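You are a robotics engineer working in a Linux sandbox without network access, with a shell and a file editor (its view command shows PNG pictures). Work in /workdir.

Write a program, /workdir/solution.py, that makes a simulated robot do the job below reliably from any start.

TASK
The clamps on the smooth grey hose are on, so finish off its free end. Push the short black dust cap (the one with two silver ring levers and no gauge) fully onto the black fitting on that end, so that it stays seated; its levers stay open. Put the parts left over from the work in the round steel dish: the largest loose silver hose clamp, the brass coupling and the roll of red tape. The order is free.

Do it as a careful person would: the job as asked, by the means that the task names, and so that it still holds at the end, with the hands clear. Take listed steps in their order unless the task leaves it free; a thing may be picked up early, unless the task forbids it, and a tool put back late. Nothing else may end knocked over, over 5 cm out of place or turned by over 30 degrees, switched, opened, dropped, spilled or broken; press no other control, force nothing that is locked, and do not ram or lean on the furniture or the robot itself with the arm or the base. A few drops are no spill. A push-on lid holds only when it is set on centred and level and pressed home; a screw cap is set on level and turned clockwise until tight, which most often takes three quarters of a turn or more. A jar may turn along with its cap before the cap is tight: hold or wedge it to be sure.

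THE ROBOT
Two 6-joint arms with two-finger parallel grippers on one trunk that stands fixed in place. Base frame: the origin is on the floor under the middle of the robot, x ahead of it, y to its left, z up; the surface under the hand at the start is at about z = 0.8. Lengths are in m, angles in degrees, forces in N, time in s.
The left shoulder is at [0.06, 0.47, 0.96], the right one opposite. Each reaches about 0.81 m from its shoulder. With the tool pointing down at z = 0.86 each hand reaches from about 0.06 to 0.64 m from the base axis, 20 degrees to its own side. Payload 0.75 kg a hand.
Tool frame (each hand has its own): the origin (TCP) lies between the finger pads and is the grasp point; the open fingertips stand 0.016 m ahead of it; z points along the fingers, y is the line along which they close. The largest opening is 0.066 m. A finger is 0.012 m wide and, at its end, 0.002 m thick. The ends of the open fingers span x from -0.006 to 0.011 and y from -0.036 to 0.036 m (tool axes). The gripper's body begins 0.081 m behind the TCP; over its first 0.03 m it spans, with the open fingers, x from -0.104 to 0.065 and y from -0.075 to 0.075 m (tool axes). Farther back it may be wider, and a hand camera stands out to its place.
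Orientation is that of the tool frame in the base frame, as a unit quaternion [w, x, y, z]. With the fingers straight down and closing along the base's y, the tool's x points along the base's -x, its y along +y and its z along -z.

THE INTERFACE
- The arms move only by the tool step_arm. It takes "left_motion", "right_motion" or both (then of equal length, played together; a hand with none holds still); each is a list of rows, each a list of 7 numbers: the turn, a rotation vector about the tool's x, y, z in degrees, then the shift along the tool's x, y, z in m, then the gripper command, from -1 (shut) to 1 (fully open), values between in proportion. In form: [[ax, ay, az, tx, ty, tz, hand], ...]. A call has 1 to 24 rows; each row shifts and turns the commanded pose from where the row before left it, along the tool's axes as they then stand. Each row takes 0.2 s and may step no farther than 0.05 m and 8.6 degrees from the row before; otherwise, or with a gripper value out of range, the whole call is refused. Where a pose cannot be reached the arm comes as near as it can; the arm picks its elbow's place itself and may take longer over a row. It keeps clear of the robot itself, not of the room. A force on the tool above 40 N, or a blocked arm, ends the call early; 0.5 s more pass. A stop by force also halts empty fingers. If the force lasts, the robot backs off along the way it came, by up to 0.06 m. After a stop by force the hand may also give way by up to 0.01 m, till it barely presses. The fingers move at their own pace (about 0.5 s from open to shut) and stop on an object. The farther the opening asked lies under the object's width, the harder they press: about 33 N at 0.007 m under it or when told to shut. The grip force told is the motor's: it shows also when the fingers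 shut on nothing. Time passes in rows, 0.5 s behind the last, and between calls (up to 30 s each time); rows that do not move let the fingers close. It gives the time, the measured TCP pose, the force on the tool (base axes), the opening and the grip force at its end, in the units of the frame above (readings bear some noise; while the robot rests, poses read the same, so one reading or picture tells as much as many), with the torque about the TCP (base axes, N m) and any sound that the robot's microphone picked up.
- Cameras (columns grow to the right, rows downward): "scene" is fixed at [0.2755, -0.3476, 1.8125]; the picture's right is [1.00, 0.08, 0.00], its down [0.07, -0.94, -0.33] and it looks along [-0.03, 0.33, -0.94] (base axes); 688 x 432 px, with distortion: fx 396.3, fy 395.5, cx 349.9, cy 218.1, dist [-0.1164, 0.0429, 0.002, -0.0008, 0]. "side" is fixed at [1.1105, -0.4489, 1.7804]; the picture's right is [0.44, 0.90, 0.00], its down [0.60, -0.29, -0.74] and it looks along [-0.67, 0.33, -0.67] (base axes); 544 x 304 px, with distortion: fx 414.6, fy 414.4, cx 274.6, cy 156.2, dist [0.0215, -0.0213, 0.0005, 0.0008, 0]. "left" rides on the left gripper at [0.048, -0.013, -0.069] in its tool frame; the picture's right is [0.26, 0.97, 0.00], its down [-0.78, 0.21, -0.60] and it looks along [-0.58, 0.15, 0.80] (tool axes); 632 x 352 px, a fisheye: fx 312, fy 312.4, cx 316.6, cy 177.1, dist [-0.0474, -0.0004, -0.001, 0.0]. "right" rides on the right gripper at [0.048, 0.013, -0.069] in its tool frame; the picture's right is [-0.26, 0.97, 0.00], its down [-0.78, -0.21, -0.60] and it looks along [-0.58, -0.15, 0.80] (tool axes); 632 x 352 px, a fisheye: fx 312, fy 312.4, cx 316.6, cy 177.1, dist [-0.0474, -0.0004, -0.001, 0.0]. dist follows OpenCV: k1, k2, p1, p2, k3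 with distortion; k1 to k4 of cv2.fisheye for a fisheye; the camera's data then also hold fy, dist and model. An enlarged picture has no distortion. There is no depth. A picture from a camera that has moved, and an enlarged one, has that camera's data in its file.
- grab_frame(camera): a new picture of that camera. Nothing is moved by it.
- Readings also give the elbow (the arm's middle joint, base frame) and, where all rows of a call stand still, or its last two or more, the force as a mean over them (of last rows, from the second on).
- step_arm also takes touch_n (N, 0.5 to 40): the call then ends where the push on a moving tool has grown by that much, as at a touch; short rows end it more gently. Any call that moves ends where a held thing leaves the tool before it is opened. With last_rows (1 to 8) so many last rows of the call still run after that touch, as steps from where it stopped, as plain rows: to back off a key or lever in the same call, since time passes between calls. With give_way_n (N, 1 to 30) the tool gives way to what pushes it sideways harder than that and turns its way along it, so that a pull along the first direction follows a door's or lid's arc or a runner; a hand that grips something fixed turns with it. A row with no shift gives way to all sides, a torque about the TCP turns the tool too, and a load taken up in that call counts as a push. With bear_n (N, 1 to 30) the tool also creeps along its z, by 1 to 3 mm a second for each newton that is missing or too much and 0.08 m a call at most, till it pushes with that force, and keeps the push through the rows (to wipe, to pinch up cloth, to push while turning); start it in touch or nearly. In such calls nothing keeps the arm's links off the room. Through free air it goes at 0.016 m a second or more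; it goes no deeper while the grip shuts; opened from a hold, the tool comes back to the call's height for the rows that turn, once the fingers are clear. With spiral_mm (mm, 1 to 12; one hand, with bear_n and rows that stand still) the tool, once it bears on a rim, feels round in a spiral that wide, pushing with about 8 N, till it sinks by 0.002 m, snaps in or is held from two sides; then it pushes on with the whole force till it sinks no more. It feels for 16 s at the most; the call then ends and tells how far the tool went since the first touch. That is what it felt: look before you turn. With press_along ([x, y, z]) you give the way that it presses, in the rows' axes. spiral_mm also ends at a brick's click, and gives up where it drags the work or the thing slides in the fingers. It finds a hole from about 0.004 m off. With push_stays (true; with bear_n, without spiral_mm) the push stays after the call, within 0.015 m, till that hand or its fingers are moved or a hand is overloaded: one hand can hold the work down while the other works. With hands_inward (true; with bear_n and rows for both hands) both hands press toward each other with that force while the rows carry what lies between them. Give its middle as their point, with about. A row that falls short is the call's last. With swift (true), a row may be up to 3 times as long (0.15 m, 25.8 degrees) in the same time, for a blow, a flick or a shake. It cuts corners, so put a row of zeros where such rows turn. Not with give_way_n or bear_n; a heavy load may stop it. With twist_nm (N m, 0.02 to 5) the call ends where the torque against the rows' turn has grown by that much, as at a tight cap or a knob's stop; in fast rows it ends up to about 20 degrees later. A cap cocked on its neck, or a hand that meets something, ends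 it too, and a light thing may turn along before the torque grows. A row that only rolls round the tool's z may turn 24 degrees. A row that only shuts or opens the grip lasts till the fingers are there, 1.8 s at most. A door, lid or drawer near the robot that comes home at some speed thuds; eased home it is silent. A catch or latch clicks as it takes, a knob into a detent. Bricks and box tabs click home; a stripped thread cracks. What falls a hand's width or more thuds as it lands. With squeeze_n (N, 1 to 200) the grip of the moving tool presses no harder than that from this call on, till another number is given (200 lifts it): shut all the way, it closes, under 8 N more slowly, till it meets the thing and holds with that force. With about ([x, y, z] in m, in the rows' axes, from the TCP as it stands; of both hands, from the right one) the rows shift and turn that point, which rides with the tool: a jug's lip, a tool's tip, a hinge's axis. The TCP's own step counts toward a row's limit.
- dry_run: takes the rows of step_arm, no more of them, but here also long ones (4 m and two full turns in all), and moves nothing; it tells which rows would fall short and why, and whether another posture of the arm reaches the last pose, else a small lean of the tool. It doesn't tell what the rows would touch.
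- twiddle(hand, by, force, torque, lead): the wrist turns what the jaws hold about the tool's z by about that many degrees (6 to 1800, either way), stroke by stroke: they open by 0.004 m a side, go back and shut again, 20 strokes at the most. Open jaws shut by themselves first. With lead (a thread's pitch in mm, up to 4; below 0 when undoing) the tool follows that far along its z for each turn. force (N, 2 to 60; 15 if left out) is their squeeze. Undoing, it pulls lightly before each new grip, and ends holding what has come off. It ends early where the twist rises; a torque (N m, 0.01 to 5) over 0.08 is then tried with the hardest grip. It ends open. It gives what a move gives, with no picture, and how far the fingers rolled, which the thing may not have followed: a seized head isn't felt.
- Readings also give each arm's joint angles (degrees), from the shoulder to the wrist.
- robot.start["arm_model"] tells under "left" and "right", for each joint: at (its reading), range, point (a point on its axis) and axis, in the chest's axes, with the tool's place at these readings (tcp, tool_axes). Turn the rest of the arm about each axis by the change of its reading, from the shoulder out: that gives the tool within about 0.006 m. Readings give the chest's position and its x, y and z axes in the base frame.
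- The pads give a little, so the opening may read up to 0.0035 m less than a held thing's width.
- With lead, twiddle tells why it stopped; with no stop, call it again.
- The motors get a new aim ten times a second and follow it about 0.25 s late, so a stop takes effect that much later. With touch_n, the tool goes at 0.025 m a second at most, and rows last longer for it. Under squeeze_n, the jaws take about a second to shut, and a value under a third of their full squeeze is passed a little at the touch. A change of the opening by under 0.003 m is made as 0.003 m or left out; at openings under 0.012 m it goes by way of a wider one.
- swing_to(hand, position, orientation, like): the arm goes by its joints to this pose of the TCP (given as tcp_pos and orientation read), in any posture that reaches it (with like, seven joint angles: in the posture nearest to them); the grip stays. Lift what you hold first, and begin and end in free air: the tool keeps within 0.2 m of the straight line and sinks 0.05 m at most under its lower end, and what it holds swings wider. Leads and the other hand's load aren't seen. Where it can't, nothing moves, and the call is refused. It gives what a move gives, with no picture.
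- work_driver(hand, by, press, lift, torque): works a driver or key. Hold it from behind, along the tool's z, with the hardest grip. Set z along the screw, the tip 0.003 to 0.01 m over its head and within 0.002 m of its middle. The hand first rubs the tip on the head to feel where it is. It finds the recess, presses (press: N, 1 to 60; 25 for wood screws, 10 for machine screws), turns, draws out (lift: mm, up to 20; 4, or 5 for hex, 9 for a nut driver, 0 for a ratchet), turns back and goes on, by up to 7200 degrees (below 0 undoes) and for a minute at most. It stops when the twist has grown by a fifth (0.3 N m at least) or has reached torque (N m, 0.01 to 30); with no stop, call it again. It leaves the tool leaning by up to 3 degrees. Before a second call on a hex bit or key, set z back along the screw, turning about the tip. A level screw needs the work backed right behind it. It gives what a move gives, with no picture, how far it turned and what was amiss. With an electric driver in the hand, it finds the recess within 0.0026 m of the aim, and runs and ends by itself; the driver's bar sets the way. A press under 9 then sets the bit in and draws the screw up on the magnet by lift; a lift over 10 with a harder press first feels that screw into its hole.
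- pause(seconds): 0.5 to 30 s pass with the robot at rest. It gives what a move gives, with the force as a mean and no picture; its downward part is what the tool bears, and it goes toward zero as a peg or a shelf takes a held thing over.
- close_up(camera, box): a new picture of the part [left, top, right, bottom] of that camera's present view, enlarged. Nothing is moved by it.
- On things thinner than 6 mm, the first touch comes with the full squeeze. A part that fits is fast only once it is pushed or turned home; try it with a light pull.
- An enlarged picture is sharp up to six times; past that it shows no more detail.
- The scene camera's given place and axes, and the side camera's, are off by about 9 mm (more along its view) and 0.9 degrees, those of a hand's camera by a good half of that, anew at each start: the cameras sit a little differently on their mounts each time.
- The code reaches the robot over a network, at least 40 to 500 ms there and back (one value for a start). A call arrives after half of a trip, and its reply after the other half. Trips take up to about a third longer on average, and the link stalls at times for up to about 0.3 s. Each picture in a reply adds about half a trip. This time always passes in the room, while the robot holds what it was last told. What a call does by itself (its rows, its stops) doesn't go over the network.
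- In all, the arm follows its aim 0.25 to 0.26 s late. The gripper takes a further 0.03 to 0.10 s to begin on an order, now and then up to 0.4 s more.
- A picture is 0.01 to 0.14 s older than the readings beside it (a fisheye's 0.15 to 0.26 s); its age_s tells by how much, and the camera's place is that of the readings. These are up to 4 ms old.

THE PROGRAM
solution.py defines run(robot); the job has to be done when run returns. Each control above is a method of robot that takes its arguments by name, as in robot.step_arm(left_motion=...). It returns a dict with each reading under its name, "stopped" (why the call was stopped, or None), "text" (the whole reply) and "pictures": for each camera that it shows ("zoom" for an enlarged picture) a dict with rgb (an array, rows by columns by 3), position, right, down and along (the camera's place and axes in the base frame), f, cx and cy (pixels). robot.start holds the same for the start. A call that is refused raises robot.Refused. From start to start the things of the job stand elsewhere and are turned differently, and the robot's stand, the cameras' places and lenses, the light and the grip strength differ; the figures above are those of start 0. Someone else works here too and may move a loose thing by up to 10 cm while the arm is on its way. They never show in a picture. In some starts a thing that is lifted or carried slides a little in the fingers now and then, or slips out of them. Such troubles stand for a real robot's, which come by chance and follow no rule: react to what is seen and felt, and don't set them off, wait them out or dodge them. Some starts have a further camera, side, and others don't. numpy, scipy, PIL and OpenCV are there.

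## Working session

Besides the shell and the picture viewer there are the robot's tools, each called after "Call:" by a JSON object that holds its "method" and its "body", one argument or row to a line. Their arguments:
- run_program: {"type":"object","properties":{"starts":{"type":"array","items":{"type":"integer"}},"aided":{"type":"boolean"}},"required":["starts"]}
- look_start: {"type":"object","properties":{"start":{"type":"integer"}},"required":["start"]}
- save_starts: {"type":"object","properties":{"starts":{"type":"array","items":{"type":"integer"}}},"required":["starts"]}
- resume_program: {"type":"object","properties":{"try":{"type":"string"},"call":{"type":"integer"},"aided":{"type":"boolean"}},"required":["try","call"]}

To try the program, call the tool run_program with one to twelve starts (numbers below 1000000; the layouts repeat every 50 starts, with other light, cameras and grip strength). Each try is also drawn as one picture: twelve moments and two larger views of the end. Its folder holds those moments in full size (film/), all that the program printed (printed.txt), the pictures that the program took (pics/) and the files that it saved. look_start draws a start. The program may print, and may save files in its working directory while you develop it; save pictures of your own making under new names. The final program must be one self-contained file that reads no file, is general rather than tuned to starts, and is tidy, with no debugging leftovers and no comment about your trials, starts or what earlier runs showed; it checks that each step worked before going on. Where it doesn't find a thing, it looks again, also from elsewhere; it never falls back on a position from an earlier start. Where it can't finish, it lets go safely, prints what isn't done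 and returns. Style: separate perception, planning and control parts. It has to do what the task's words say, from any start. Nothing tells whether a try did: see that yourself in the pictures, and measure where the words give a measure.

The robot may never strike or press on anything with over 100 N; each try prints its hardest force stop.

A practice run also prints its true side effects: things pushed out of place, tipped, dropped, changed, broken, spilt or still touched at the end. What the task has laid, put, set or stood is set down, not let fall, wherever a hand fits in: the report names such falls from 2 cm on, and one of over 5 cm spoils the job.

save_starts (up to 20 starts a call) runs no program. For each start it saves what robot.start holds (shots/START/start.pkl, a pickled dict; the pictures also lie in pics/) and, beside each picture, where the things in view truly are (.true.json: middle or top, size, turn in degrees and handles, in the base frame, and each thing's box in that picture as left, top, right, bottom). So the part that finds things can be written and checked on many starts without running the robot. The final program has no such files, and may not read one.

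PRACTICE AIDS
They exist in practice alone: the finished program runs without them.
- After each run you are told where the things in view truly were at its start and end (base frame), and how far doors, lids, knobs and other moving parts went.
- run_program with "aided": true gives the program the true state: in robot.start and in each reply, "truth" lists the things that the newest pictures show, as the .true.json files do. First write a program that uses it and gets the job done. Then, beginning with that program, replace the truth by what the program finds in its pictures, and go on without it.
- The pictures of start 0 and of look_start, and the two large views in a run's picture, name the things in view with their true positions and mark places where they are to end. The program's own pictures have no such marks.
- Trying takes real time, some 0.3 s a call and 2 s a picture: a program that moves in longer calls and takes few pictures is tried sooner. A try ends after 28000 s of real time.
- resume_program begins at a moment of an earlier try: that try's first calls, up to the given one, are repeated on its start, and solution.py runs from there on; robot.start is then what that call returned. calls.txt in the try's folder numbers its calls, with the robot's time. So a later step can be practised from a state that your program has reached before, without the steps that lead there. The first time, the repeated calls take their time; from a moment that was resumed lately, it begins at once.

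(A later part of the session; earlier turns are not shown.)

```bash
cd /workdir; cat src/46_plan.py
```

```text
# ---------------------------------------------------------------------------
# Planning: holds, and places to set things down
# ---------------------------------------------------------------------------

REACH = 0.572  # from shoulder to wrist, with something to spare
RELAY_COST = 5
DISH_FLOOR = 0.0135
CAP_WIDTHS = mm(31, 41)
SLOTS = {COUPLING: mm(36, 6, 0), CLAMP: mm(-3, -35, 0), TAPE: mm(-20, 20, 0)}  # from the dish's middle


def wrist(hand):
    return hand((0, 0, -0.2))


def stretch(arm, hand):
    return float(np.linalg.norm(wrist(hand) - arm.shoulder))


def lean(hand):
    return angle_between(hand.R[:, 2], -UP)


def homeward(arm, point):
    """The bearing from a point to the arm's shoulder."""
    return bearing(arm.shoulder - point) % 360


def twist(arm, hand):
    """How far the camera's side is turned away from the shoulder."""
    return wrap(bearing(turn_onto(hand.R[:, 2], -UP) @ hand.R[:, 0]) - homeward(arm, wrist(hand)))


def effort(arm, hand):
    """How awkward a pose is for the arm; infinite beyond its reach."""
    far, turned = stretch(arm, hand), abs(twist(arm, hand))
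    return np.inf if far > REACH or turned > 135 else turned / 60 + max(far - 0.55, 0) / 0.015


def within_reach(arm, hand):
    """The pose, drawn toward the shoulder as far as the arm needs it."""
    return hand.shifted(heading(homeward(arm, wrist(hand))) * max(stretch(arm, hand) - REACH - 0.01, 0) * 1.05)


def backed(hand, distance):
    return hand @ Pose((0, 0, -distance))


def swing(arm, start, goal, share):
    """A pose between two others, turning the way round that the wrist can go."""
    sides = [homeward(arm, wrist(hand)) + twist(arm, hand) for hand in (start, goal)]
    upright = hand_pose(start.p + share * (goal.p - start.p), sides[0] + share * (sides[1] - sides[0]))
    return upright.turned(turn_onto(-UP, start.R[:, 2] + share * (goal.R[:, 2] - start.R[:, 2])))


def parked(arm):
    return hand_pose((0.29, 0.5 * arm.side, 1.03), 180)


def lookout(arm, point, back=0.05, height=0.14):
    """A pose from which the hand's camera sees a place on the bench."""
    side = homeward(arm, point)
    p = np.r_[point[:2], BENCH + height] + back * heading(side)
    poses = [hand_pose(p, side, pitch) for pitch in range(0, 25, 4)]
    return within_reach(arm, next((hand for hand in poses if stretch(arm, hand) < REACH), poses[-1]))


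def hand_points(opening):
    """The hand's outermost points, in the tool frame."""
    half = opening / 2 / MM
    fingers = [(x, half + 2 + 0.42 * (17 - z), z) for z in (17, 8, -2, -12, -22, -32, -42)
               for x in (-3.2 - 0.34 * (17 - z), 1.8, 6.8 + 0.2 * (17 - z))]
    body = [(64, 30, -56), (64, 0, -56), (28, 75, -81), (-28, 75, -81), (-111, 30, -96)]
    return np.array([(x, s * y, z) for x, y, z in fingers + body for s in (1, -1)]) * MM


def footprints(places):
    """The upright cylinders (x, y, radius, top) that cover things at their poses."""
    return np.concatenate([np.zeros((0, 4))] + [kind.cylinders(pose) for kind, pose in places.items()])


def clearance(points, cylinders):
    """How far a set of points keeps from upright cylinders; sets may be stacked."""
    if not len(cylinders):
        return np.ones(points.shape[:-2])
    beside = apart(points[..., None, :2], cylinders[:, :2]) - cylinders[:, 2]
    return np.maximum(beside, points[..., 2:] - cylinders[:, 3]).min((-1, -2))


def footprint_gap(own, cylinders):
    """How far a footprint keeps from upright cylinders; footprints may be stacked."""
    if not len(cylinders):
        return np.ones(own.shape[:-2])
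    return (apart(own[..., None, :2], cylinders[:, :2]) - own[..., 2:3] - cylinders[:, 2]).min((-1, -2))


@dataclass
class Hold:
    """A hand's pose in a thing's frame, the opening to come with, the widths it should read, and its drawback."""

    hand: Pose
    opening: float
    widths: tuple
    drawback: float = 0.0


def bench_holds(places, opening, widths, gap, most_pitch=32, rolls=(0,), drawback=0.0):
    """Holds at these (point, camera side), with the finger tips a gap above the bench; in mm."""
    tips = np.array([(x, y, 17) for x in (-3.2, 6.8) for y in (-opening / 2, opening / 2)]) * MM
    holds = []
    for (point, side), pitch, roll in product(places, range(-most_pitch, most_pitch + 1, 8), rolls):
        hand = hand_pose(mm(*point), side, pitch, roll)
        hand = hand @ Pose((-1.8 * MM, 0, (gap * MM - hand(tips)[:, 2].min()) / hand.R[2, 2]))
        holds.append(Hold(hand, opening * MM, mm(*widths), drawback))
    return holds


def cap_holds(leans):
    """Holds on the closed end, behind the levers, at these (camera side, pitch)."""
    return [Hold(Pose(R=turn((1, 0, 0), roll)) @ hand_pose(mm(-33, 0, 6 + abs(roll) / 8), side, pitch),
                 0.056, CAP_WIDTHS) for side, pitch in leans for roll in (0, 8, -8)]


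HOLDS = {
    TAPE: bench_holds([(24 * heading(side + s * 90) + 12 * UP, side) for side in range(0, 360, 20) for s in (1, -1)],
                      34, (9, 23), 4, most_pitch=24),
    COUPLING: bench_holds([((0, 0, 13.5), side) for side in (90, 270)], 66, (47, 55), 4.5)
    + bench_holds(product([(-18, 0, 13.5), (18, 0, 13.5)], (0, 180)), 47, (24, 34), 3.5, rolls=(0, 10, -10), drawback=2),
    CLAMP: bench_holds([((0, 0, 6), side + offset) for side in (0, 180) for offset in range(-20, 41, 10)],
                       58, (32, 48), 1.5)
    + bench_holds([((4.3, 0, 6), side) for side in (90, 270)], 64, (43, 53), 1.5, drawback=1.5),
    CAP: cap_holds(product((0, 180), range(-24, 25, 8))),
}
HANDOVER_HOLDS = cap_holds([(0, 18), (0, 25)])


def hold_cost(arm, hold, pose, obstacles):
    """How poor a hold is, by the arm's effort, the hand's lean and the room round it; infinite where it won't do."""
    hand = pose @ hold.hand
    cost = hold.drawback + effort(arm, hand) + lean(hand) / 10
    room = clearance(hand(hand_points(hold.opening)), obstacles) if np.isfinite(cost) else 1.0
    return cost + max(0.012 - room, 0) / 0.0015 if room > -0.003 else np.inf


def plan_holds(arm, holds, pose, obstacles):
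    """Those of the holds that this arm can take on a thing at this pose, the best first."""
    costs = [hold_cost(arm, hold, pose, obstacles) for hold in holds]
    return [holds[i] for i in np.argsort(costs) if np.isfinite(costs[i])]


def plan_worker(taker, helper, kind, pose, wanted, obstacles):
    """The arm that goes for a thing first: the one that is to have it, unless the other gets at it far better."""
    own, helped = (min(hold_cost(arm, hold, pose, obstacles) for hold in holds)
                   for arm, holds in ((taker, wanted), (helper, HOLDS[kind])))
    return helper if helped + RELAY_COST < own else taker


def resting(kind, held, tilt):
    """The hand that sets a held thing on the level at the origin, with the thing tilted by this rotation."""
    pose = Pose(R=tilt) @ kind.rest
    dip = max(r * MM * np.hypot(*tilt[2, :2]) - tilt[2, :2] @ mm(x, y) for x, y, r, _ in kind.footprint)
    return (pose @ held.inv()).shifted(dip * UP)


def plan_drop(arm, load, dish, contents):
    """The hand pose that sets a leftover on the dish's floor near its slot, clear of the wall and the contents."""
    level = load.held.inv()
    tilt = turn(np.cross(level.R[:, 2], -UP), max(lean(level) - 10, 0))
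    present = footprints(contents)
    reserved = footprints({**contents, TAPE: Pose(SLOTS[TAPE])} if TAPE not in (load.kind, *contents) else contents)
    spots = np.array([(x, y, 0) for x, y in product(np.arange(-42, 43, 2), repeat=2) if np.hypot(x, y) < 43]) * MM
    best, least = None, np.inf
    for yaw in range(0, 360, 10):
        hand = Pose((0, 0, BENCH + DISH_FLOOR), turn(UP, yaw)) @ resting(load.kind, load.held, tilt)
        own = load.kind.cylinders(hand @ load.held) + np.c_[spots, spots[:, 2]][:, None]
        points = hand(hand_points(load.width + 0.012)) + spots[:, None]
        height = points[..., 2] - BENCH
        wall = np.maximum(0.059 + 0.34 * height - apart(points, np.zeros(3)), height - 0.044).min(1)
        rim = (0.063 - apart(own[..., :2], np.zeros(2)) - own[..., 2]).min(1)
        wants = ((wall, 9, 2.0), (rim, 4, 1.5), (clearance(points, present), 4, 1.5), (footprint_gap(own, reserved), 5, 1))
        costs = sum(weight * np.maximum(wanted - room / MM, 0) for room, wanted, weight in wants)
        costs += apart(spots + (hand @ load.held).p, SLOTS[load.kind]) / 0.004
        goal = hand.shifted(dish.p - BENCH * UP + spots[costs.argmin()])
        if costs.min() + effort(arm, goal) < least:
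            best, least = goal, costs.min() + effort(arm, goal)
    return best


def free_spots(bench, obstacles):
    """Places clear of the obstacles on the stretch of bench that these footprints span, and how good they are."""
    rims = np.concatenate([ball(np.array([x, y, 0]), radius) for x, y, radius, _ in bench])
    hull = cv2.convexHull(np.float32(rims[:, :2]))
    grid = product(*(np.arange(low, high, 0.012) for low, high in zip(rims.min(0), rims.max(0)[:2])))
    spots = np.array([(x, y, BENCH) for x, y in grid])
    inside = np.array([cv2.pointPolygonTest(hull, (x, y), True) for x, y, _ in spots])
    room = clearance(spots[:, None], obstacles)
    free = (inside > 0.015) & (room > 0.035)
    return spots[free], (np.minimum(room, 0.06) + 2 * np.minimum(inside, 0.035))[free]


def plan_relay(giver, taker, kind, pose, wanted, bench, obstacles):
    """The giver's hold on a thing, and the pose to set it down in so that the taker can get a wanted hold."""
    spots, merit = free_spots(bench, obstacles)
    merit -= np.maximum(np.maximum(apart(spots, giver.shoulder), apart(spots, taker.shoulder)), 0.55)
    holds = plan_holds(giver, HOLDS[kind], pose, obstacles)
    for spot in spots[np.argsort(-merit)[:80]]:
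        places = [Pose(spot, turn(UP, homeward(giver, spot) - homeward(giver, pose.p) + bearing(pose.R[:, 0]) + yaw))
                  @ kind.rest for yaw in (0, 30, -30, 60, -60, 90, -90)]
        places = [there for there in places if footprint_gap(kind.cylinders(there), obstacles) > 0.012]
        options = [(hold_cost(giver, hold, there, obstacles) + 4 * rank / len(holds), hold, there)
                   for there in places for rank, hold in enumerate(holds)]
        for cost, hold, there in sorted(options, key=lambda option: option[0])[:5]:
            beyond = there.shifted(-0.015 * heading(homeward(taker, spot)))
            if cost < 10 and plan_holds(taker, wanted, beyond, obstacles):
                return hold, there
    return None


# ---------------------------------------------------------------------------
# Planning: the cap and the hose
# ---------------------------------------------------------------------------

SEAT_DEPTH = 0.023
MEETING = frame((0.38, -0.10, 0.94), heading(-62) - 0.15 * UP)
HOSE_HOLD = Hold(hand_pose(mm(-44, 0, 10), 180, -10, -12), 0.055, mm(19, 25))


def end_on(cap):
    """The hold from behind on the cap's closed end, one finger above it and one below."""
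    axis = cap.R[:, 0]
    return frame(cap(mm(-31, 0, 0)), np.cross(UP, axis), axis)


def facing(plug, gap):
    """The cap's pose with its mouth this far before the plug's tip."""
    return frame(plug((gap, 0, 0)), -plug.R[:, 0])


def laying_flat(arm, goal):
    """Poses by which the hand comes from pointing down to pointing outward, within the arm's own plane."""
    out = heading(bearing(goal.p - arm.shoulder))
    upright = hand_pose(arm.shoulder + 0.40 * out + 0.04 * UP, bearing(out) + 90)
    return upright, Pose(arm.shoulder + 0.53 * out + 0.02 * UP, turn(np.cross(out, UP), 82) @ upright.R)


def plan_draw(pusher, hand, plug):
    """Hand poses that lift the hose's end and bend it round, as little as lets the pushing arm seat the cap."""
    side = bearing(plug.R[:, 0]) + 180
    for length in np.arange(0.085, 0.151, 0.005):
        way = length * heading(side + 136 + 150 * max(length - 0.115, 0))
        stages = ((0.05, 0.035, 0, 3, -12), (0.52, 0.04, -10, 15, -5), (1, 0.04, -20, 28, 0), (1, 0.04, -20, 17, 0))
        path = [hand_pose(hand.p + share * way + lift * UP, side + yaw, pitch, roll)
                for share, lift, yaw, pitch, roll in stages]
        lifted = path[-1] @ hand_pose(HOSE_HOLD.hand.p, 180, -6).inv()
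        if stretch(pusher, end_on(facing(lifted, -SEAT_DEPTH))) < REACH:
            break
    return path
```

```bash
cd /workdir; cat src/50_control.py
```

```text
# ---------------------------------------------------------------------------
# Control: the arms and cameras
# ---------------------------------------------------------------------------

FULL_OPENING = 0.066


class Mishap(Exception):
    """A step did not work out."""


@dataclass
class Load:
    """What a hand holds: its pose in the tool frame, its width, and the hand poses that it was brought by."""

    kind: Kind
    held: Pose
    width: float
    trail: list


class Arm:
    """What is known of one arm: its readings, the pose that it was last told, its load and where its camera sits."""

    def __init__(self, name, start):
        self.name = name
        self.side = 1 if name == "left" else -1
        chest = Pose(start["chest position"], np.transpose(start["chest axes"]))
        self.linkage = Linkage(start["arm_model"][name], chest)
        self.shoulder = chest((0.06, 0.47 * self.side, 0))
        self.opening, self.load = FULL_OPENING, None
        self.read(start)
        self.aim = self.pose
        self.mount = self.pose.inv() @ View(start["pictures"][name]).pose
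        self.mount_error = Pose()

    def read(self, reply):
        w, x, y, z = reply[self.name + "_orientation"]
        self.pose = Pose(reply[self.name + "_tcp_pos"], Rotation.from_quat([x, y, z, w]).as_matrix())
        self.width = reply[self.name + "_gripper_width"]
        self.force = np.array(reply[self.name + "_ft_force"])
        self.joints = np.array(reply[self.name + "_joint angles"])[Linkage.TURNING]

    def strain(self):
        return self.linkage.strain(self.joints, self.pose, self.aim)

    def has(self, kind):
        return self.load is not None and self.load.kind is kind

    def carried(self):
        return self.pose @ self.load.held

    def fingers(self):
        return [(part, self.pose) for part in fingers_model(self.width)]

    def row(self, a, b):
        step = (a.inv() @ b).vector()
        return [*np.degrees(step[3:]).tolist(), *step[:3].tolist(), 2 * self.opening / FULL_OPENING - 1]


def shares(start, goal, pace):
    """Even shares of a way, in steps of at most the pace and of what a row may turn."""
    distance, angle = start.gap_to(goal)
    count = max(1, int(np.ceil(max(distance / pace, angle / 8.0))))
    return np.arange(1, count + 1) / count


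def eased(start, goal):
    """A few small steps to the goal, and a rest there."""
    count = max(3, len(shares(start, goal, 0.015)))
    return [start.toward(goal, (i + 1) / count) for i in range(count)] + [goal] * 2


class Rig:
    """The robot's arms, cameras and microphone, in the base frame."""

    def __init__(self, robot):
        self.robot = robot
        self.left, self.right = Arm("left", robot.start), Arm("right", robot.start)
        self.arms = {"left": self.left, "right": self.right}
        self.sounds = []

    def other(self, arm):
        return self.left if arm is self.right else self.right

    def ask(self, control, **arguments):
        try:
            reply = getattr(self.robot, control)(**arguments)
        except self.robot.Refused as refusal:
            raise Mishap(f"{control} was refused: {refusal}") from refusal
        self.sounds += re.findall("[a-z]+", str(reply.get("heard", "")))
        if "left_tcp_pos" in reply:
            for arm in self.arms.values():
                arm.read(reply)
        return reply

    def play(self, paths):
        """Plays a list of poses for each of the arms given; tells why the robot stopped, if it did."""
        count = max(len(path) for path in paths.values())
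        for first in range(0, count, 24):
            motions, ends = {}, {}
            for arm, path in paths.items():
                poses = [arm.aim] + (path + path[-1:] * count)[first:min(first + 24, count)]
                motions[arm.name + "_motion"] = [arm.row(a, b) for a, b in zip(poses, poses[1:])]
                ends[arm] = poses[-1]
            reply = self.ask("step_arm", **motions)
            short = reply["stopped"] or "out of reach" in reply["text"]
            for arm in paths:
                arm.aim = arm.pose if short else ends[arm]
            self.check_loads()
            if short:
                return reply["stopped"]
        return None

    def check_loads(self):
        for arm in self.arms.values():
            if arm.load and arm.width < 0.5 * arm.load.width:
                name, arm.load = arm.load.kind.name, None
                raise Mishap(f"the {name} slipped out of the {arm.name} hand")

    def follow(self, paths):
        """Plays paths that nothing should stop."""
        stopped = self.play(paths)
        if stopped:
            raise Mishap(stopped)

    def move(self, arm, *goals, pace=0.035):
        starts = (arm.aim, *goals)
        self.follow({arm: [a.toward(b, share) for a, b in zip(starts, goals) for share in shares(a, b, pace)]})

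    def travel(self, goals):
        """Takes arms through free air to their goals, minding which way the wrists turn."""
        paths = {}
        for arm, goal in goals.items():
            marks = [swing(arm, arm.aim, goal, share) for share in (0, 0.5, 1)]
            count = 2 * max(len(shares(a, b, 0.035)) for a, b in zip(marks, marks[1:])) + 1
            paths[arm] = [swing(arm, arm.aim, goal, (i + 1) / count) for i in range(count)]
        self.follow(paths)

    def lead(self, arm, goal, within=0.002, tries=5):
        """Leads the soft arm on, by what it still lacks, until it reads the goal."""
        before = 0.0
        for attempt in range(tries):
            distance, angle = arm.pose.gap_to(goal)
            resting_on_something = attempt and arm.aim.p[2] < arm.pose.p[2] - 0.012
            if (distance < within and angle < 1.5) or resting_on_something:
                return
            closing_in = distance < min(0.005, 0.8 * before)
            step, before = arm.pose.toward(goal, 0.7 if closing_in else 1.0), distance
            aim = Pose(arm.aim.p + step.p - arm.pose.p, step.R @ arm.pose.R.T @ arm.aim.R)
            ahead, turned = goal.gap_to(aim)
            self.move(arm, goal.toward(aim, min(1.0, 0.035 / (ahead + 1e-9), 8 / (turned + 1e-9))), pace=0.012)

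    def unwind(self, arm):
        """Swings a wrist that has gone over into its other posture back, to the same pose."""
        base, shoulder, elbow, roll, bend, spin = arm.joints.tolist()
        if abs(roll) > 120:
            x, y, z, w = Rotation.from_matrix(arm.aim.R).as_quat().tolist()
            self.ask("swing_to", hand=arm.name, position=arm.aim.p.tolist(), orientation=[w, x, y, z],
                     like=[base, shoulder, 0.0, elbow, wrap(roll + 180), -bend, wrap(spin + 180)])

    def set_opening(self, arm, opening):
        if opening != arm.opening:
            arm.opening = float(opening)
            self.follow({arm: [arm.aim] * 3})

    def shut(self, arm, widths):
        """Shuts the fingers; tells whether they hold one of these widths, and opens them again where not."""
        before, arm.opening = arm.opening, 0.0
        holding = not self.play({arm: [arm.aim] * 3}) and widths[0] < arm.width < widths[1]
        if not holding:
            self.set_opening(arm, before)
        return holding

    def corrected(self, view, camera):
        """Corrects a view's pose for how a hand's camera really sits."""
        if camera in self.arms:
            arm = self.arms[camera]
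            view.pose = arm.pose @ arm.mount_error.inv() @ arm.pose.inv() @ view.pose
        return view

    def lens(self, camera):
        """The camera's whole view as it stands now, without a new picture."""
        view = View(self.robot.start["pictures"][camera])
        if camera in self.arms:
            view.pose = self.arms[camera].pose @ self.arms[camera].mount
        return self.corrected(view, camera)

    def fixed_cameras(self):
        return [camera for camera in ("scene", "side") if camera in self.robot.start["pictures"]]

    def picture(self, camera):
        return self.corrected(View(self.ask("grab_frame", camera=camera)["pictures"][camera]), camera)

    def close_up(self, camera, points):
        """An enlargement of the square round these points, moved to lie within the camera's picture."""
        lens = self.lens(camera)
        size = np.array([lens.width, lens.height])
        pixels = np.clip(lens.project(points), 0, size)
        low, high = pixels.min(0), pixels.max(0)
        half = int(np.clip((high - low).max() / 2, 30, size.min() // 2))
        u, v = np.clip(np.round((low + high) / 2), half, size - half).astype(int).tolist()
        reply = self.ask("close_up", camera=camera, box=[u - half, v - half, u + half, v + half])
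        return self.corrected(View(reply["pictures"]["zoom"]), camera)
```

```bash
cd /workdir; cat src/55_sight.py src/60_handling.py
```

```text
# ---------------------------------------------------------------------------
# Control: looking, and keeping track of where things lie
# ---------------------------------------------------------------------------

class Sight:
    """Takes pictures and keeps the last seen pose of each thing on the bench."""

    TILES = [((0.16, y, BENCH), (0.68, y + 0.46, BENCH)) for y in (-0.46, -0.21, 0.04)]

    def __init__(self, rig):
        self.rig = rig
        self.places = {}

    def calibrate(self, arm):
        """Finds how the hand's camera sits, by the fingers in its picture."""
        view = self.rig.picture(arm.name)
        seen, score = EdgeFitter(fingers_model(arm.width), view, arm.pose, (4, 3, 4.5, 0.5, 0.5, 0.5)).solve(8)
        if score > 0.2:
            arm.mount_error = arm.mount_error @ arm.pose.inv() @ seen

    def possible(self, kind, points):
        """Whether the thing, still to be dealt with, may be at these points."""
        left, right = (apart(points, arm.shoulder) for arm in (self.rig.left, self.rig.right))
        if kind is FITTING:
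            return right < 0.58
        outside = apart(points, self.places[DISH].p) > 0.07 if kind is not DISH and DISH in self.places else True
        return (np.minimum(left, right) < 0.7) & outside

    def search(self, tops, kinds):
        """Enters the best match of each kind in these top views; gives the kinds not found."""
        for kind in kinds:
            pose, score = max((top.find(kind.looks, partial(self.possible, kind)) for top in tops), key=lambda f: f[1])
            self.places.pop(kind, None)
            if score >= kind.least_match:
                self.places[kind] = pose @ kind.rest
        return [kind for kind in kinds if kind not in self.places]

    def survey(self, camera, kinds):
        """Searches the whole bench with a fixed camera."""
        tops = [TopView(self.rig.close_up(camera, list(product(*zip(low, high)))), low, high)
                for low, high in self.TILES]
        return self.search(tops, kinds)

    def top_view(self, arm, middle, radius):
        hidden = [(pose @ part.pose)(part.corners) for part, pose in arm.fingers()
                  if isinstance(part, Prism) and part.weight]
        return TopView(self.rig.picture(arm.name), middle - radius, middle + radius, hidden)

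    def spot(self, arm, kind):
        """Finds a thing with a hand's camera near where it was last seen, and its neighbours with it."""
        last = self.places[kind]
        top = self.top_view(arm, last.p, 0.22)

        def near(other, radius):
            pose, score = top.find(other.looks, lambda points: self.possible(other, points)
                                   & (apart(points, self.places[other].p) < radius))
            return pose @ other.rest if score >= other.least_match else None

        found = near(kind, 0.15)
        if found is None:
            raise Mishap(f"the {kind.name} is not where it was seen")
        shift = (found.p - last.p) * (1, 1, 0) * (apart(found.p, last.p) < 0.045)
        for other in (CAP, *LEFTOVERS):
            if other is not kind and other in self.places and apart(self.places[other].p, found.p) < 0.2:
                self.places[other] = near(other, 0.12) or self.places[other].shifted(shift)
        self.places[kind] = found

    def match(self, arm, kind, parts, guess, spreads, others, least):
        """The pose of a model near a guess, from an enlarged picture."""
        others = arm.fingers() + [(part, pose) for other, pose in others for part in other.parts]
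        for widening in (1, 2):
            spreads = widening * np.array(spreads, float)
            points = guess(Outline(parts, guess, self.rig.lens(arm.name), others).points)[::5]
            if len(points) < 5:
                break
            margin = ball(np.zeros(3), (4 + 1.5 * spreads[:3].max()) * MM)
            view = self.rig.close_up(arm.name, np.concatenate(points[:, None] + margin))
            pose, score = kind.fitter(parts, view, guess, spreads, others).solve()
            if score >= least:
                return pose
        raise Mishap(f"the {arm.name} hand lost sight of the {kind.name}")

    def fit(self, arm, kind, guess, spreads, others=()):
        return self.match(arm, kind, kind.parts, guess, spreads, others, kind.least_fit)

    def fit_held(self, arm, holder, guess, spreads, others=()):
        """The pose of the other hand's load, fitted together with that hand's fingers."""
        kind = holder.load.kind
        parts = kind.parts + placed(fingers_model(holder.width), holder.load.held.inv())
        return self.match(arm, kind, parts, guess, spreads, others, 0.7 * kind.least_fit)

    def refit_load(self, arm, spreads, others=()):
        """Looks how the load has slid and turned in the fingers; the spreads are in the tool's axes."""
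        load = arm.load
        moved = self.match(arm, load.kind, placed(load.kind.parts, load.held), arm.pose, spreads, others,
                           load.kind.least_fit)
        load.held = arm.pose.inv() @ moved @ load.held

    def obstacles(self, but):
        return footprints({kind: pose for kind, pose in self.places.items() if kind is not but})


# ---------------------------------------------------------------------------
# Control: taking things and setting them down
# ---------------------------------------------------------------------------

CARRY_HEIGHT = BENCH + 0.115


class Handler:
    """Finds loose things, takes them off the bench and sets them down."""

    # Height over the hold, the spreads of the look before (mm, degrees), and how near the hand has to come.
    STAGES = ((0.03, 8, 4, 0.004), (0.01, 3, 2, 0.003), (0.0, 3, 2, 0.002))

    def __init__(self, rig, sight):
        self.rig, self.sight = rig, sight
        self.contents = {}
        self.vacated = []

    def rise(self, arm):
        """Draws the hand back along its fingers, and up to where it may travel."""
        if arm.pose.p[2] < CARRY_HEIGHT - 0.02:
            clear = backed(arm.aim, 0.045)
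            high = clear.shifted(max(CARRY_HEIGHT - clear.p[2], 0) * UP)
            self.rig.move(arm, within_reach(arm, clear), within_reach(arm, high), pace=0.018)

    def park(self, *arms):
        away = [arm for arm in arms if arm.aim.gap_to(parked(arm))[0] > 0.03]
        for arm in away:
            self.rise(arm)
        if away:
            self.rig.travel({arm: parked(arm) for arm in away})

    def look_round(self, wanted, optional=()):
        """Surveys the bench; what is wanted and not seen is looked for again from elsewhere."""
        rig, sight = self.rig, self.sight
        self.park(*(arm for arm in rig.arms.values() if not arm.has(CAP)))
        missing = [kind for kind in KINDS if kind in (*wanted, *optional) and not rig.left.has(kind)]
        for camera in rig.fixed_cameras():
            missing = [kind for kind in sight.survey(camera, missing) if kind in wanted] if missing else []
        for arm, y in product(rig.arms.values(), (0.28, 0.08)):
            if missing and not arm.load:
                middle = np.array([0.4, y * arm.side, BENCH])
                rig.set_opening(arm, FULL_OPENING)
                rig.travel({arm: lookout(arm, middle, 0.09, 0.26)})
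                missing = sight.search([sight.top_view(arm, middle, 0.3)], missing)
                self.park(arm)

    def inspect(self, arm, kind):
        """Goes and looks where exactly a thing lies."""
        if kind not in self.sight.places:
            raise Mishap(f"the {kind.name} was not found")
        self.rise(arm)
        self.rig.set_opening(arm, FULL_OPENING)
        point = self.sight.places[kind].p
        # The hose ends beside a wall, so the hand keeps back from there.
        goal = lookout(arm, point + mm(0, 10, 0), 0.12) if kind is FITTING else lookout(arm, point)
        self.rig.travel({arm: goal})
        self.sight.spot(arm, kind)

    def ease_off(self, arm):
        """Lifts the hand a little where its fingers press on the bench."""
        for _ in range(4):
            if arm.force[2] > 12:
                self.rig.move(arm, arm.aim.shifted(0.004 * UP))

    def close_on(self, arm, kind, hold):
        """Comes down on a thing in stages, looking at each, and shuts the fingers on it."""
        pose = self.sight.places[kind]
        for attempt in range(3):
            for height, spread, tilt, within in self.STAGES:
                pose = self.sight.fit(arm, kind, pose, (spread,) * 3 + (tilt, tilt, kind.yaw_spread * tilt / 4))
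                goal = backed(pose @ hold.hand, height or 0.0007 * attempt)
                self.rig.lead(arm, goal, within, 4 if height else 12)
            self.ease_off(arm)
            if arm.pose.gap_to(goal)[0] < 0.004 * (1 + attempt) and self.rig.shut(arm, hold.widths):
                break
        else:
            raise Mishap(f"the {arm.name} hand missed the {kind.name}")
        held = arm.pose.inv() @ pose
        arm.load = Load(kind, held.shifted((0, -held(hold.hand.p)[1], 0)), arm.width, [arm.pose])

    def take(self, arm, kind, hold):
        self.rig.set_opening(arm, hold.opening)
        self.rig.travel({arm: within_reach(arm, backed(self.sight.places[kind] @ hold.hand, 0.065))})
        self.close_on(arm, kind, hold)
        self.vacated.append(kind.cylinders(self.sight.places.pop(kind)))
        self.rise(arm)

    def let_go(self, arm, wider):
        width, arm.load = arm.load.width, None
        self.rig.set_opening(arm, min(width + wider, FULL_OPENING))

    def lower(self, arm, goal):
        """Lowers the load until it rests; tells whether that is at the goal."""
        self.rig.travel({arm: within_reach(arm, goal.shifted(0.065 * UP))})
        for height in (0.03, 0.012, 0.0):
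            self.rig.lead(arm, goal.shifted(height * UP), 0.0025, 3)
            if arm.pose.p[2] > goal.p[2] + height + 0.008:
                return False
        return True

    def leave(self, arm, wider):
        """Lets the load go and draws back; gives the pose that it was left in."""
        pose = arm.carried()
        self.let_go(arm, wider)
        self.rise(arm)
        return pose

    def put_on_bench(self, arm, goal):
        kind = arm.load.kind
        if not self.lower(arm, goal):
            raise Mishap(f"something is under the {kind.name}")
        pose = self.leave(arm, 0.014)
        self.sight.places[kind] = frame(np.r_[pose.p[:2], BENCH], pose.R[:, 0] * (1, 1, 0)) @ kind.rest

    def put_back(self, arm):
        """Sets the load down where it was taken."""
        self.rise(arm)
        self.lower(arm, arm.load.trail[0])
        self.leave(arm, 0.014)

    def relay(self, giver, taker, kind, wanted):
        """Sets a thing where the taker can get a wanted hold on it; tells whether there is a way to."""
        sight = self.sight
        bench = np.concatenate([sight.obstacles(but=FITTING), *self.vacated])
        plan = plan_relay(giver, taker, kind, sight.places[kind], wanted, bench, sight.obstacles(but=kind))
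        if plan:
            hold, there = plan
            self.take(giver, kind, hold)
            self.put_on_bench(giver, (there @ giver.load.held.inv()).shifted(-0.002 * UP))
        return bool(plan)

    def fetch(self, arm, kind, wanted):
        """Gets a thing into this hand by a wanted hold; where it lies badly for that, it is first set elsewhere."""
        rig, sight = self.rig, self.sight
        if kind not in sight.places:
            raise Mishap(f"the {kind.name} was not found")
        worker = plan_worker(arm, rig.other(arm), kind, sight.places[kind], wanted, sight.obstacles(but=kind))
        for _ in range(4):
            self.park(rig.other(worker))
            self.inspect(worker, kind)
            holds = plan_holds(arm, wanted, sight.places[kind], sight.obstacles(but=kind))
            if holds and worker is arm:
                return self.take(arm, kind, holds[0])
            worker = arm if self.relay(worker, arm, kind, wanted) else rig.other(worker)
        raise Mishap(f"the {kind.name} is out of reach")

    def find_dish(self, arm):
        """Goes to the dish and looks where that stands now."""
        sight = self.sight
        for _ in range(3):
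            if DISH in sight.places:
                self.rig.travel({arm: lookout(arm, sight.places[DISH].p, 0.025, 0.14)})
                load = [(arm.load.kind, arm.carried())] if arm.load else []
                with suppress(Mishap):
                    sight.places[DISH] = sight.fit(arm, DISH, sight.places[DISH], (18, 18, 6, 2, 2, 1), others=load)
                    return sight.places[DISH]
            self.look_round([DISH])
        raise Mishap("the dish was not found")

    def look_in_dish(self, kinds):
        """Looks whether and where these leftovers lie in the dish."""
        arm = self.rig.left
        self.rig.set_opening(arm, FULL_OPENING)
        middle = self.find_dish(arm).p * (1, 1, 0)
        for kind in kinds:
            spread = 6 if kind in self.contents else 20
            guess = self.contents.pop(kind, Pose((0, 0, BENCH + DISH_FLOOR))).shifted(middle)
            others = [(other, pose.shifted(middle)) for other, pose in self.contents.items()]
            with suppress(Mishap):
                pose = self.sight.fit(arm, kind, guess, (spread, spread, 3, 3, 3, 2 * spread), others=others)
                if apart(pose.p, middle) < 0.06:
                    self.contents[kind] = pose.shifted(-middle)

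    def stow(self, kind):
        """Puts a leftover in the dish."""
        arm = self.rig.left
        if kind in self.sight.places:
            self.fetch(arm, kind, HOLDS[kind])
            dish = self.find_dish(arm)
            goal = plan_drop(arm, arm.load, dish, self.contents)
            if goal is None:
                raise Mishap("the dish is out of reach")
            self.lower(arm, goal)
            self.contents[kind] = self.leave(arm, 0.012).shifted(-dish.p * (1, 1, 0))
        self.look_in_dish([kind])
        if kind not in self.contents:
            raise Mishap(f"the {kind.name} is not seen in the dish")
```

```bash
cd /workdir; cat src/70_capping.py src/90_main.py
```

```text
# ---------------------------------------------------------------------------
# Control: pushing the cap onto the hose's fitting
# ---------------------------------------------------------------------------

class Capper:
    """The right hand lifts the hose's end and watches; the left pushes the cap onto it."""

    APPROACH_GAPS = mm(28, 21, 15, 10, 6, 3)
    ENTRY_GAPS = mm(-1, -5, -11, -16, -21)
    FORCE_STEPS = (6, 5, 4, 3, 3, 3, 3, 4, 5, 5)
    FORCE_LIMIT = 34
    HOSE_SLIP = (2.5, 2, 2.5, 8, 10, 6)

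    def __init__(self, rig, sight, handler):
        self.rig, self.sight, self.handler = rig, sight, handler
        self.left, self.right = rig.left, rig.right
        self.link = Pose()
        self.slack = {}
        self.seen_on = False

    def snapped(self):
        """Whether the cap was heard to snap home, and not to pop off since."""
        return [sound for sound in self.rig.sounds if sound in ("snap", "pop")][-1:] == ["snap"]

    def done(self):
        return self.seen_on and self.snapped()

    def hand_over(self):
        """Takes the cap up with the right hand and passes it, closed end first, to the left."""
        rig, sight, left, right = self.rig, self.sight, self.left, self.right
        self.handler.fetch(right, CAP, HANDOVER_HOLDS)
        goal = MEETING @ right.load.held.inv()
        rig.travel({right: goal.turned(turn(MEETING.R[:, 0], np.degrees(np.arcsin(goal.R[2, 1]))), MEETING.p)})
        sight.refit_load(right, (3, 2, 3, 4, 8, 4))
        cap = right.carried()
        upright, flat = laying_flat(left, end_on(cap))
        rig.set_opening(left, FULL_OPENING)
        rig.travel({left: upright})
        rig.move(left, flat, backed(end_on(cap), 0.09))
        for back, spread, tilt in ((0.045, 10, 5), (0.015, 4, 3), (0.0, 3, 2)):
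            cap = sight.fit_held(left, right, cap, (spread,) * 3 + (tilt,) * 3)
            rig.lead(left, backed(end_on(cap), back))
        if not rig.shut(left, CAP_WIDTHS):
            raise Mishap("the left hand missed the cap")
        left.load = Load(CAP, left.pose.inv() @ cap, left.width, right.load.trail)
        self.handler.let_go(right, 0.022)
        rig.move(right, backed(right.pose, 0.10), pace=0.015)
        rig.move(left, backed(left.aim, 0.12))

    def take_hose(self):
        self.handler.inspect(self.right, FITTING)
        hand = self.sight.places[FITTING] @ HOSE_HOLD.hand
        self.rig.set_opening(self.right, HOSE_HOLD.opening)
        self.rig.travel({self.right: within_reach(self.right, hand.shifted(mm(-60, 40, 110)))})
        self.rig.move(self.right, within_reach(self.right, hand.shifted(mm(-10, 15, 60))))
        self.handler.close_on(self.right, FITTING, HOSE_HOLD)
        self.sight.refit_load(self.right, self.HOSE_SLIP)

    def draw_hose(self):
        right = self.right
        for goal in plan_draw(self.left, right.pose, right.carried()):
            right.load.trail.append(goal)
            self.rig.lead(right, goal, 0.005)
            self.sight.refit_load(right, self.HOSE_SLIP)

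    def measure(self, spread=3, refit=False):
        """The plug's and the cap's poses as the right hand's camera has them, and the cap's mouth from the tip."""
        left, right = self.left, self.right
        cap = self.sight.fit_held(right, left, self.link @ left.carried(), (spread,) * 3 + (1 + spread / 2.5,) * 3,
                                  [(FITTING, right.carried())])
        self.link = cap @ left.carried().inv()
        if refit:
            self.sight.refit_load(right, (1, 1, 1, 2, 2, 2), [(CAP, cap)])
        return right.carried(), cap, right.carried().inv()(cap.p)

    def advance(self, gap, plug, cap, mouth):
        """Moves the cap on to this gap, steering it onto the plug's axis while it is still off the plug."""
        steering = 0.9 * (mouth[0] > -0.003)
        shift = plug.R @ ((gap, 0, 0) - mouth * (1, steering, steering))
        goal, back = self.left.aim, self.link.R.T
        if gap >= 0.015:
            goal = goal.turned(back @ turn_onto(cap.R[:, 0], -plug.R[:, 0]) @ back.T, self.left.carried().p)
        self.rig.follow({self.left: eased(self.left.aim, goal.shifted(back @ shift))})

    def insert(self):
        """Brings the cap over the plug in one run forward, as the joints stick where they turn back."""
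        left, plug = self.left, self.right.carried()
        self.sight.refit_load(left, (2, 2, 2, 3, 5, 3))
        self.rig.move(left, self.link.inv() @ facing(plug, 0.075) @ left.load.held.inv())
        self.rig.lead(left, self.link.inv() @ facing(plug, 0.042) @ left.load.held.inv(), 0.004, 2)
        plug, cap, mouth = self.measure(10)
        for step, gap in enumerate(self.APPROACH_GAPS):
            self.advance(gap, plug, cap, mouth)
            plug, cap, mouth = self.measure(refit=step == 2)
        for _ in range(3):
            if np.hypot(*mouth[1:]) > 0.0012 and mouth[0] > 0.001:
                self.advance(mouth[0] - 0.0007, plug, cap, mouth)
                plug, cap, mouth = self.measure()
        if np.hypot(*mouth[1:]) > 0.004:
            return False
        for gap in self.ENTRY_GAPS:
            if mouth[0] > -0.014:
                self.slack = {arm: arm.strain() for arm in (left, self.right)}
            self.advance(gap, plug, cap, mouth)
            plug, cap, mouth = self.measure(refit=gap in self.ENTRY_GAPS[1::2])
            if mouth[0] > gap + 0.008:
                break
        return mouth[0] < -0.014

    def bear(self, forces, giving=0.0):
        """Strains both arms so that cap and plug bear on each other along their axis; tells of a stop."""
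        paths = {}
        for arm, middle, share, aside in ((self.left, (-0.85, 0.1), (1, 1, 1, 0.5, 0.5, 0.5), 0.0),
                                          (self.right, (-1.4, -0.3), (1, 0.4, 0.7, 1, 1, 1), giving)):
            part, strain = arm.carried(), self.slack[arm] * (1, 0, 0, 1, 0.3, 1)
            strain[1:3] = middle
            force = forces[arm] * part.R[:, 0] + aside
            strain += arm.linkage.strain_for(arm.joints, force, part.p - arm.pose.p) * share
            paths[arm] = eased(arm.aim, arm.linkage.strained(arm.joints, arm.pose, strain))
        return self.rig.play(paths)

    def rock(self):
        """Rocks the cap a little each way, which frees it where it binds on the plug."""
        aim = self.left.aim
        cap = aim @ self.left.load.held
        axis = cap.R[:, 0]
        for way in (0, 180, 90, 270):
            goal = aim.turned(turn(turn(axis, way) @ np.cross(UP, axis), 4), cap(mm(-9, 0, 0)))
            if self.rig.play({self.left: eased(aim, goal) + eased(goal, aim)[:-1]}) or self.snapped():
                return

    def press_home(self):
        """Bears harder until the cap snaps home; the right arm gives way to what pushes it sideways."""
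        left, right = self.left, self.right
        forces, giving, plug = {left: 8.0, right: 8.0}, np.zeros(3), right.carried()
        sideways = unit(np.cross(UP, plug.R[:, 0]))
        self.bear(forces)
        for step in self.FORCE_STEPS:
            if self.snapped() or plug.gap_to(right.carried())[0] > 0.04:
                break
            giving += 0.12 * (right.force @ sideways) * sideways
            for arm in forces:
                forces[arm] += np.clip(self.FORCE_LIMIT - np.linalg.norm(arm.force), 0, step)
            forces[left] = min(forces[left], forces[right] + 10)
            if self.bear(forces, giving):
                forces[right] -= 4
            elif max(forces.values()) > 16 and not self.snapped():
                self.rock()
        self.bear(dict.fromkeys(forces, 0.0))
        return self.snapped()

    def part_hands(self):
        """Takes the plug straight back from the left hand, which would sag if it moved first, and then that hand."""
        left, right = self.left, self.right
        if right.has(FITTING):
            self.rig.move(right, right.aim.shifted(-0.04 * right.carried().R[:, 0] + 0.012 * UP), pace=0.008)
        self.rig.move(left, backed(left.aim, 0.02).shifted(0.02 * UP), backed(left.aim, 0.12), pace=0.02)

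    def lay_hose_back(self):
        right = self.right
        rest, *trail = right.load.trail
        for goal in reversed(trail[:2]):
            self.rig.lead(right, goal, 0.005, 2)
        self.rig.lead(right, rest.shifted(0.001 * UP), 0.003, 4)
        self.handler.let_go(right, 0.022)
        self.leave_hose()

    def leave_hose(self):
        clear = backed(self.right.aim, 0.065)
        self.rig.move(self.right, within_reach(self.right, clear), pace=0.015)
        self.rig.move(self.right, within_reach(self.right, clear.shifted(mm(-80, 30, 50))))

    def draw_left_in(self, stand_up):
        """Brings the left hand back into its arm's plane, and if asked to, on to pointing down."""
        if lean(self.left.pose) > 45:
            upright, flat = laying_flat(self.left, self.left.pose)
            self.rig.move(self.left, flat)
            self.rig.unwind(self.left)
            self.rig.move(self.left, upright if stand_up else flat)

    def put_cap_down(self):
        """Lays the cap from the left hand on the bench, mouth first and as flat as the hand can go."""
        left = self.left
        self.draw_left_in(stand_up=True)
        spot = (left.load.trail[0].p + mm(0, 40, 0)) * (1, 1, 0) + (BENCH + 0.062) * UP
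        self.handler.lower(left, hand_pose(spot, homeward(left, spot) - 90, 0, -45))
        self.handler.leave(left, FULL_OPENING)

    def withdraw(self):
        """Gets the hands away from each other and from the hose, which is laid back; the left may keep the cap."""
        left, right = self.left, self.right
        if left.has(CAP) and self.snapped():
            self.handler.let_go(left, FULL_OPENING)
        if not left.load and lean(left.pose) > 45:
            self.rig.set_opening(left, FULL_OPENING)
        if lean(left.pose) > 45 and apart(left.pose.p, right.pose.p) < 0.16:
            self.part_hands()
        if right.has(FITTING):
            self.lay_hose_back()
        elif FITTING in self.sight.places and apart(right.pose.p, self.sight.places[FITTING].p) < 0.09:
            self.leave_hose()
        self.draw_left_in(stand_up=not left.load)

    def fit_cap(self):
        """Pushes the cap home on the hose's fitting."""
        left, right = self.left, self.right
        places = self.sight.places
        if self.snapped() and (CAP not in places or FITTING not in places or apart(places[CAP].p, places[FITTING].p) < 0.06):
            self.seen_on = True
            return
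        self.rig.sounds.clear()
        if not left.has(CAP):
            self.hand_over()
        self.take_hose()
        self.draw_hose()
        for _ in range(4):
            if self.insert() and self.press_home():
                break
            self.part_hands()
            self.rig.lead(right, right.load.trail[-1], 0.005)
            self.sight.refit_load(right, self.HOSE_SLIP)
        else:
            raise Mishap("the cap did not go home")
        seat = right.carried().inv() @ self.link @ left.carried()
        self.handler.let_go(left, FULL_OPENING)
        self.part_hands()
        cap = self.sight.fit(right, CAP, right.carried() @ seat, (3, 3, 3, 3, 3, 3), others=[(FITTING, right.carried())])
        if right.carried().inv()(cap.p)[0] > 0.005 - SEAT_DEPTH or not self.snapped():
            raise Mishap("the cap did not stay on")
        self.seen_on = True
        self.withdraw()


# ---------------------------------------------------------------------------
# The job
# ---------------------------------------------------------------------------

class Job:
    """Runs the steps, tries again after a mishap and reports what is left undone."""

    PASSES, ATTEMPTS = 2, 3

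    def __init__(self, robot):
        self.rig = Rig(robot)
        self.sight = Sight(self.rig)
        self.handler = Handler(self.rig, self.sight)
        self.capper = Capper(self.rig, self.sight, self.handler)

    def undone(self):
        leftovers = [kind for kind in LEFTOVERS if kind not in self.handler.contents]
        return leftovers if self.capper.done() else leftovers + [CAP]

    def persist(self, step, *arguments):
        """Runs a step of tidying up, once more where it is stopped."""
        for _ in range(2):
            with suppress(Mishap):
                return step(*arguments)

    def empty_hands(self, keep_cap):
        left, right = self.rig.left, self.rig.right
        self.persist(self.capper.withdraw)
        for arm in (right, left):
            if arm is left and arm.has(CAP):
                if not keep_cap:
                    self.persist(self.capper.put_cap_down)
            elif arm.load:
                self.persist(self.handler.put_back, arm)

    def attempt(self, kind, look):
        """One try at a leftover or the cap; tells whether it worked."""
        try:
            if look:
                needed = [kind, FITTING] if kind is CAP else [kind]
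                unknown = [fixture for fixture in (DISH, FITTING) if fixture not in self.sight.places]
                self.handler.look_round(needed + unknown, self.undone())
            if kind is CAP:
                self.capper.fit_cap()
            else:
                self.handler.stow(kind)
            return True
        except Mishap as mishap:
            print(f"While dealing with the {kind.name}: {mishap}.")
            self.empty_hands(keep_cap=True)
            return False

    def do(self):
        for arm in self.rig.arms.values():
            self.persist(self.sight.calibrate, arm)
        look = True
        for _ in range(self.PASSES):
            for kind in self.undone():
                for _ in range(self.ATTEMPTS):
                    look = not self.attempt(kind, look or kind not in self.sight.places and not self.rig.left.load)
                    if not look:
                        break
            self.empty_hands(keep_cap=False)
            self.persist(self.handler.park, self.rig.right)
            self.persist(self.handler.look_in_dish, list(self.handler.contents))
            look = True
            if not self.undone():
                break
        self.persist(self.handler.park, self.rig.left, self.rig.right)
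        for kind in self.undone():
            print("Not done: the", kind.name, "is not seated on the fitting." if kind is CAP else "is not seen in the dish.")


def run(robot):
    Job(robot).do()
```

```bash
cd /workdir; ls /tmp/*.py exp; cat exp/mc.py; cat tools/sub.py; cat tools/sum.py
```

```text
/tmp/a.py
/tmp/c.py
/tmp/det.py
/tmp/f.py
/tmp/h.py
/tmp/j.py
/tmp/j2.py
/tmp/k.py
/tmp/m.py
/tmp/mc.py
/tmp/mc2.py
/tmp/pk.py
/tmp/pl.py
/tmp/pos.py
/tmp/s.py
/tmp/sc.py
/tmp/v1.py

exp:
cap.pkl
d1.py
e1.py
e10.py
e11.py
e2.py
e3.py
e4.py
e5.py
e6.py
e7.py
e8.py
e9.py
f.py
fin.pkl
fin2.pkl
fit.pkl
hull.py
hull2.py
hull3.py
hull4.py
m1.py
mc.py
mc2.py
models0.py
p.pkl
pl.py
r1.py
rock.py
rock2.py
src024
twist.py
exec(open('/tmp/pl.py').read().split("if __name__")[0])
def simulate(s,P,L,R,verbose=False):
    P=dict(P); cont={}; vac=[]; out=[]; fail=[]
    ob=lambda k: footprints({q:p for q,p in P.items() if q is not k})
    def fetch(arm,helper,k,wanted):
        for _ in range(4):
            if _==0: worker=plan_worker(arm,helper,k,P[k],wanted,ob(k))
            h=plan_holds(arm,wanted,P[k],ob(k))
            if h and worker is arm: return h[0]
            g=plan_relay(worker,arm,k,P[k],wanted,np.concatenate([ob(FITTING),*vac]),ob(k))
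            if g is None: worker=helper if worker is arm else arm; out.append('noplan'); continue
            out.append('relay(%s l%.0f)'%(worker.name[0],lean(P[k]@g[0].hand))); vac.append(k.cylinders(P[k])); P[k]=g[1]; worker=arm
    todo=list(LEFTOVERS)+[CAP]
    for ps in range(2):
      for k in list(todo):
        out.append('| '+k.name.split()[-1][:4])
        h=fetch(R,L,k,HANDOVER_HOLDS) if k is CAP else fetch(L,R,k,HOLDS[k])
        if h is None: out.append('NONE'); continue
        H=P[k]@h.hand; out.append('o%.0f l%.0f t%.0f c%.0f'%(h.opening*1000,lean(H),twist(R if k is CAP else L,H),min(99,1000*clearance(H(hand_points(h.opening)),ob(k)))))
        vac.append(k.cylinders(P.pop(k))); todo.remove(k)
        if k is CAP or not verbose: continue
        ld=Load(k,h.hand.inv(),np.mean(h.widths),[],h.overhang)
        g=plan_drop(L,ld,P[DISH],cont)
        if g is None: out.append('NODROP'); todo.append(k); continue
        q=(g@h.hand.inv()).shifted(-P[DISH].p*(1,1,0)); pts=g(hand_points(ld.width+ld.overhang+0.01))-P[DISH].p; 
        wall=np.maximum(0.059+0.34*pts[:,2]-apart(pts,np.zeros(3)),pts[:,2]-0.044).min()
        out.append('>(%.0f %.0f) w%.0f g%s'%(q.p[0]*1000,q.p[1]*1000,wall*1000,'/'.join('%.0f'%(1000*footprint_gap(k.cylinders(q),o.cylinders(p))) for o,p in cont.items()))); cont[k]=q
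    return todo,' '.join(out)
if __name__=='__main__':
  for s in range(int(sys.argv[1]),int(sys.argv[2])):
    st=start(s); L,R=Arm('left',st),Arm('right',st); P=true_places(truth(s)); t0=time.time()
    todo,out=simulate(s,P,L,R,True); print(s,'FAIL' if todo else '',out,'%.0fs'%(time.time()-t0),flush=True)
def sub(path, old, new, count=1):
    s=open(path).read()
    assert old in s, (path, old)
    open(path,'w').write(s.replace(old,new,count))
def between(path, a, b, new):
    s=open(path).read(); i=s.index(a); j=s.index(b,i)
    open(path,'w').write(s[:i]+new+s[j:])
G='src/10_geometry.py'; F='src/20_fit.py'; M='src/30_models.py'; V='src/35_survey.py'; KI='src/38_kinds.py'; P='src/46_plan.py'; C='src/50_control.py'; S='src/55_sight.py'; H='src/60_handling.py'; K='src/70_capping.py'; J='src/90_main.py'; W='tools/wrap.py'
import sys,glob,re
for run in sorted(glob.glob('/workdir/runs/%s*'%sys.argv[1])):
    L=open(run+'/dbg.txt').read().split('\n'); print('==',run.split('/')[-1])
    print('  fits',' '.join('%s'%l.split()[2][1:] for l in L if l.startswith('  fit')))
    print('  ',' | '.join(re.sub(r'.*close_on: (.).* (w[\d.]+) .*lean (\d+).*',r'\1 \2 l\3',l) for l in L if 'close_on:' in l))
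    m=[re.search(r'mouth \[(.*?)\]',l).group(1).split() for l in L if 'measure:' in l]; print('   mouth',' '.join('%.0f(%.1f)'%(float(a),(float(b)**2+float(c)**2)**.5) for a,b,c in m))
    print('   bear',' '.join(re.search(r'f=([\d/]+)',l).group(1) for l in L if 'bear:' in l))
    d=[l for l in L if 'look_in_dish' in l]; print('  ',d[-1].strip()[:200] if d else '')
    for l in L:
        if 'MISHAP' in l or 'step_arm' in l and l.startswith('   [') or 'lower: False' in l or 'Error' in l or l.startswith('Not done'): print(l[:190])
```

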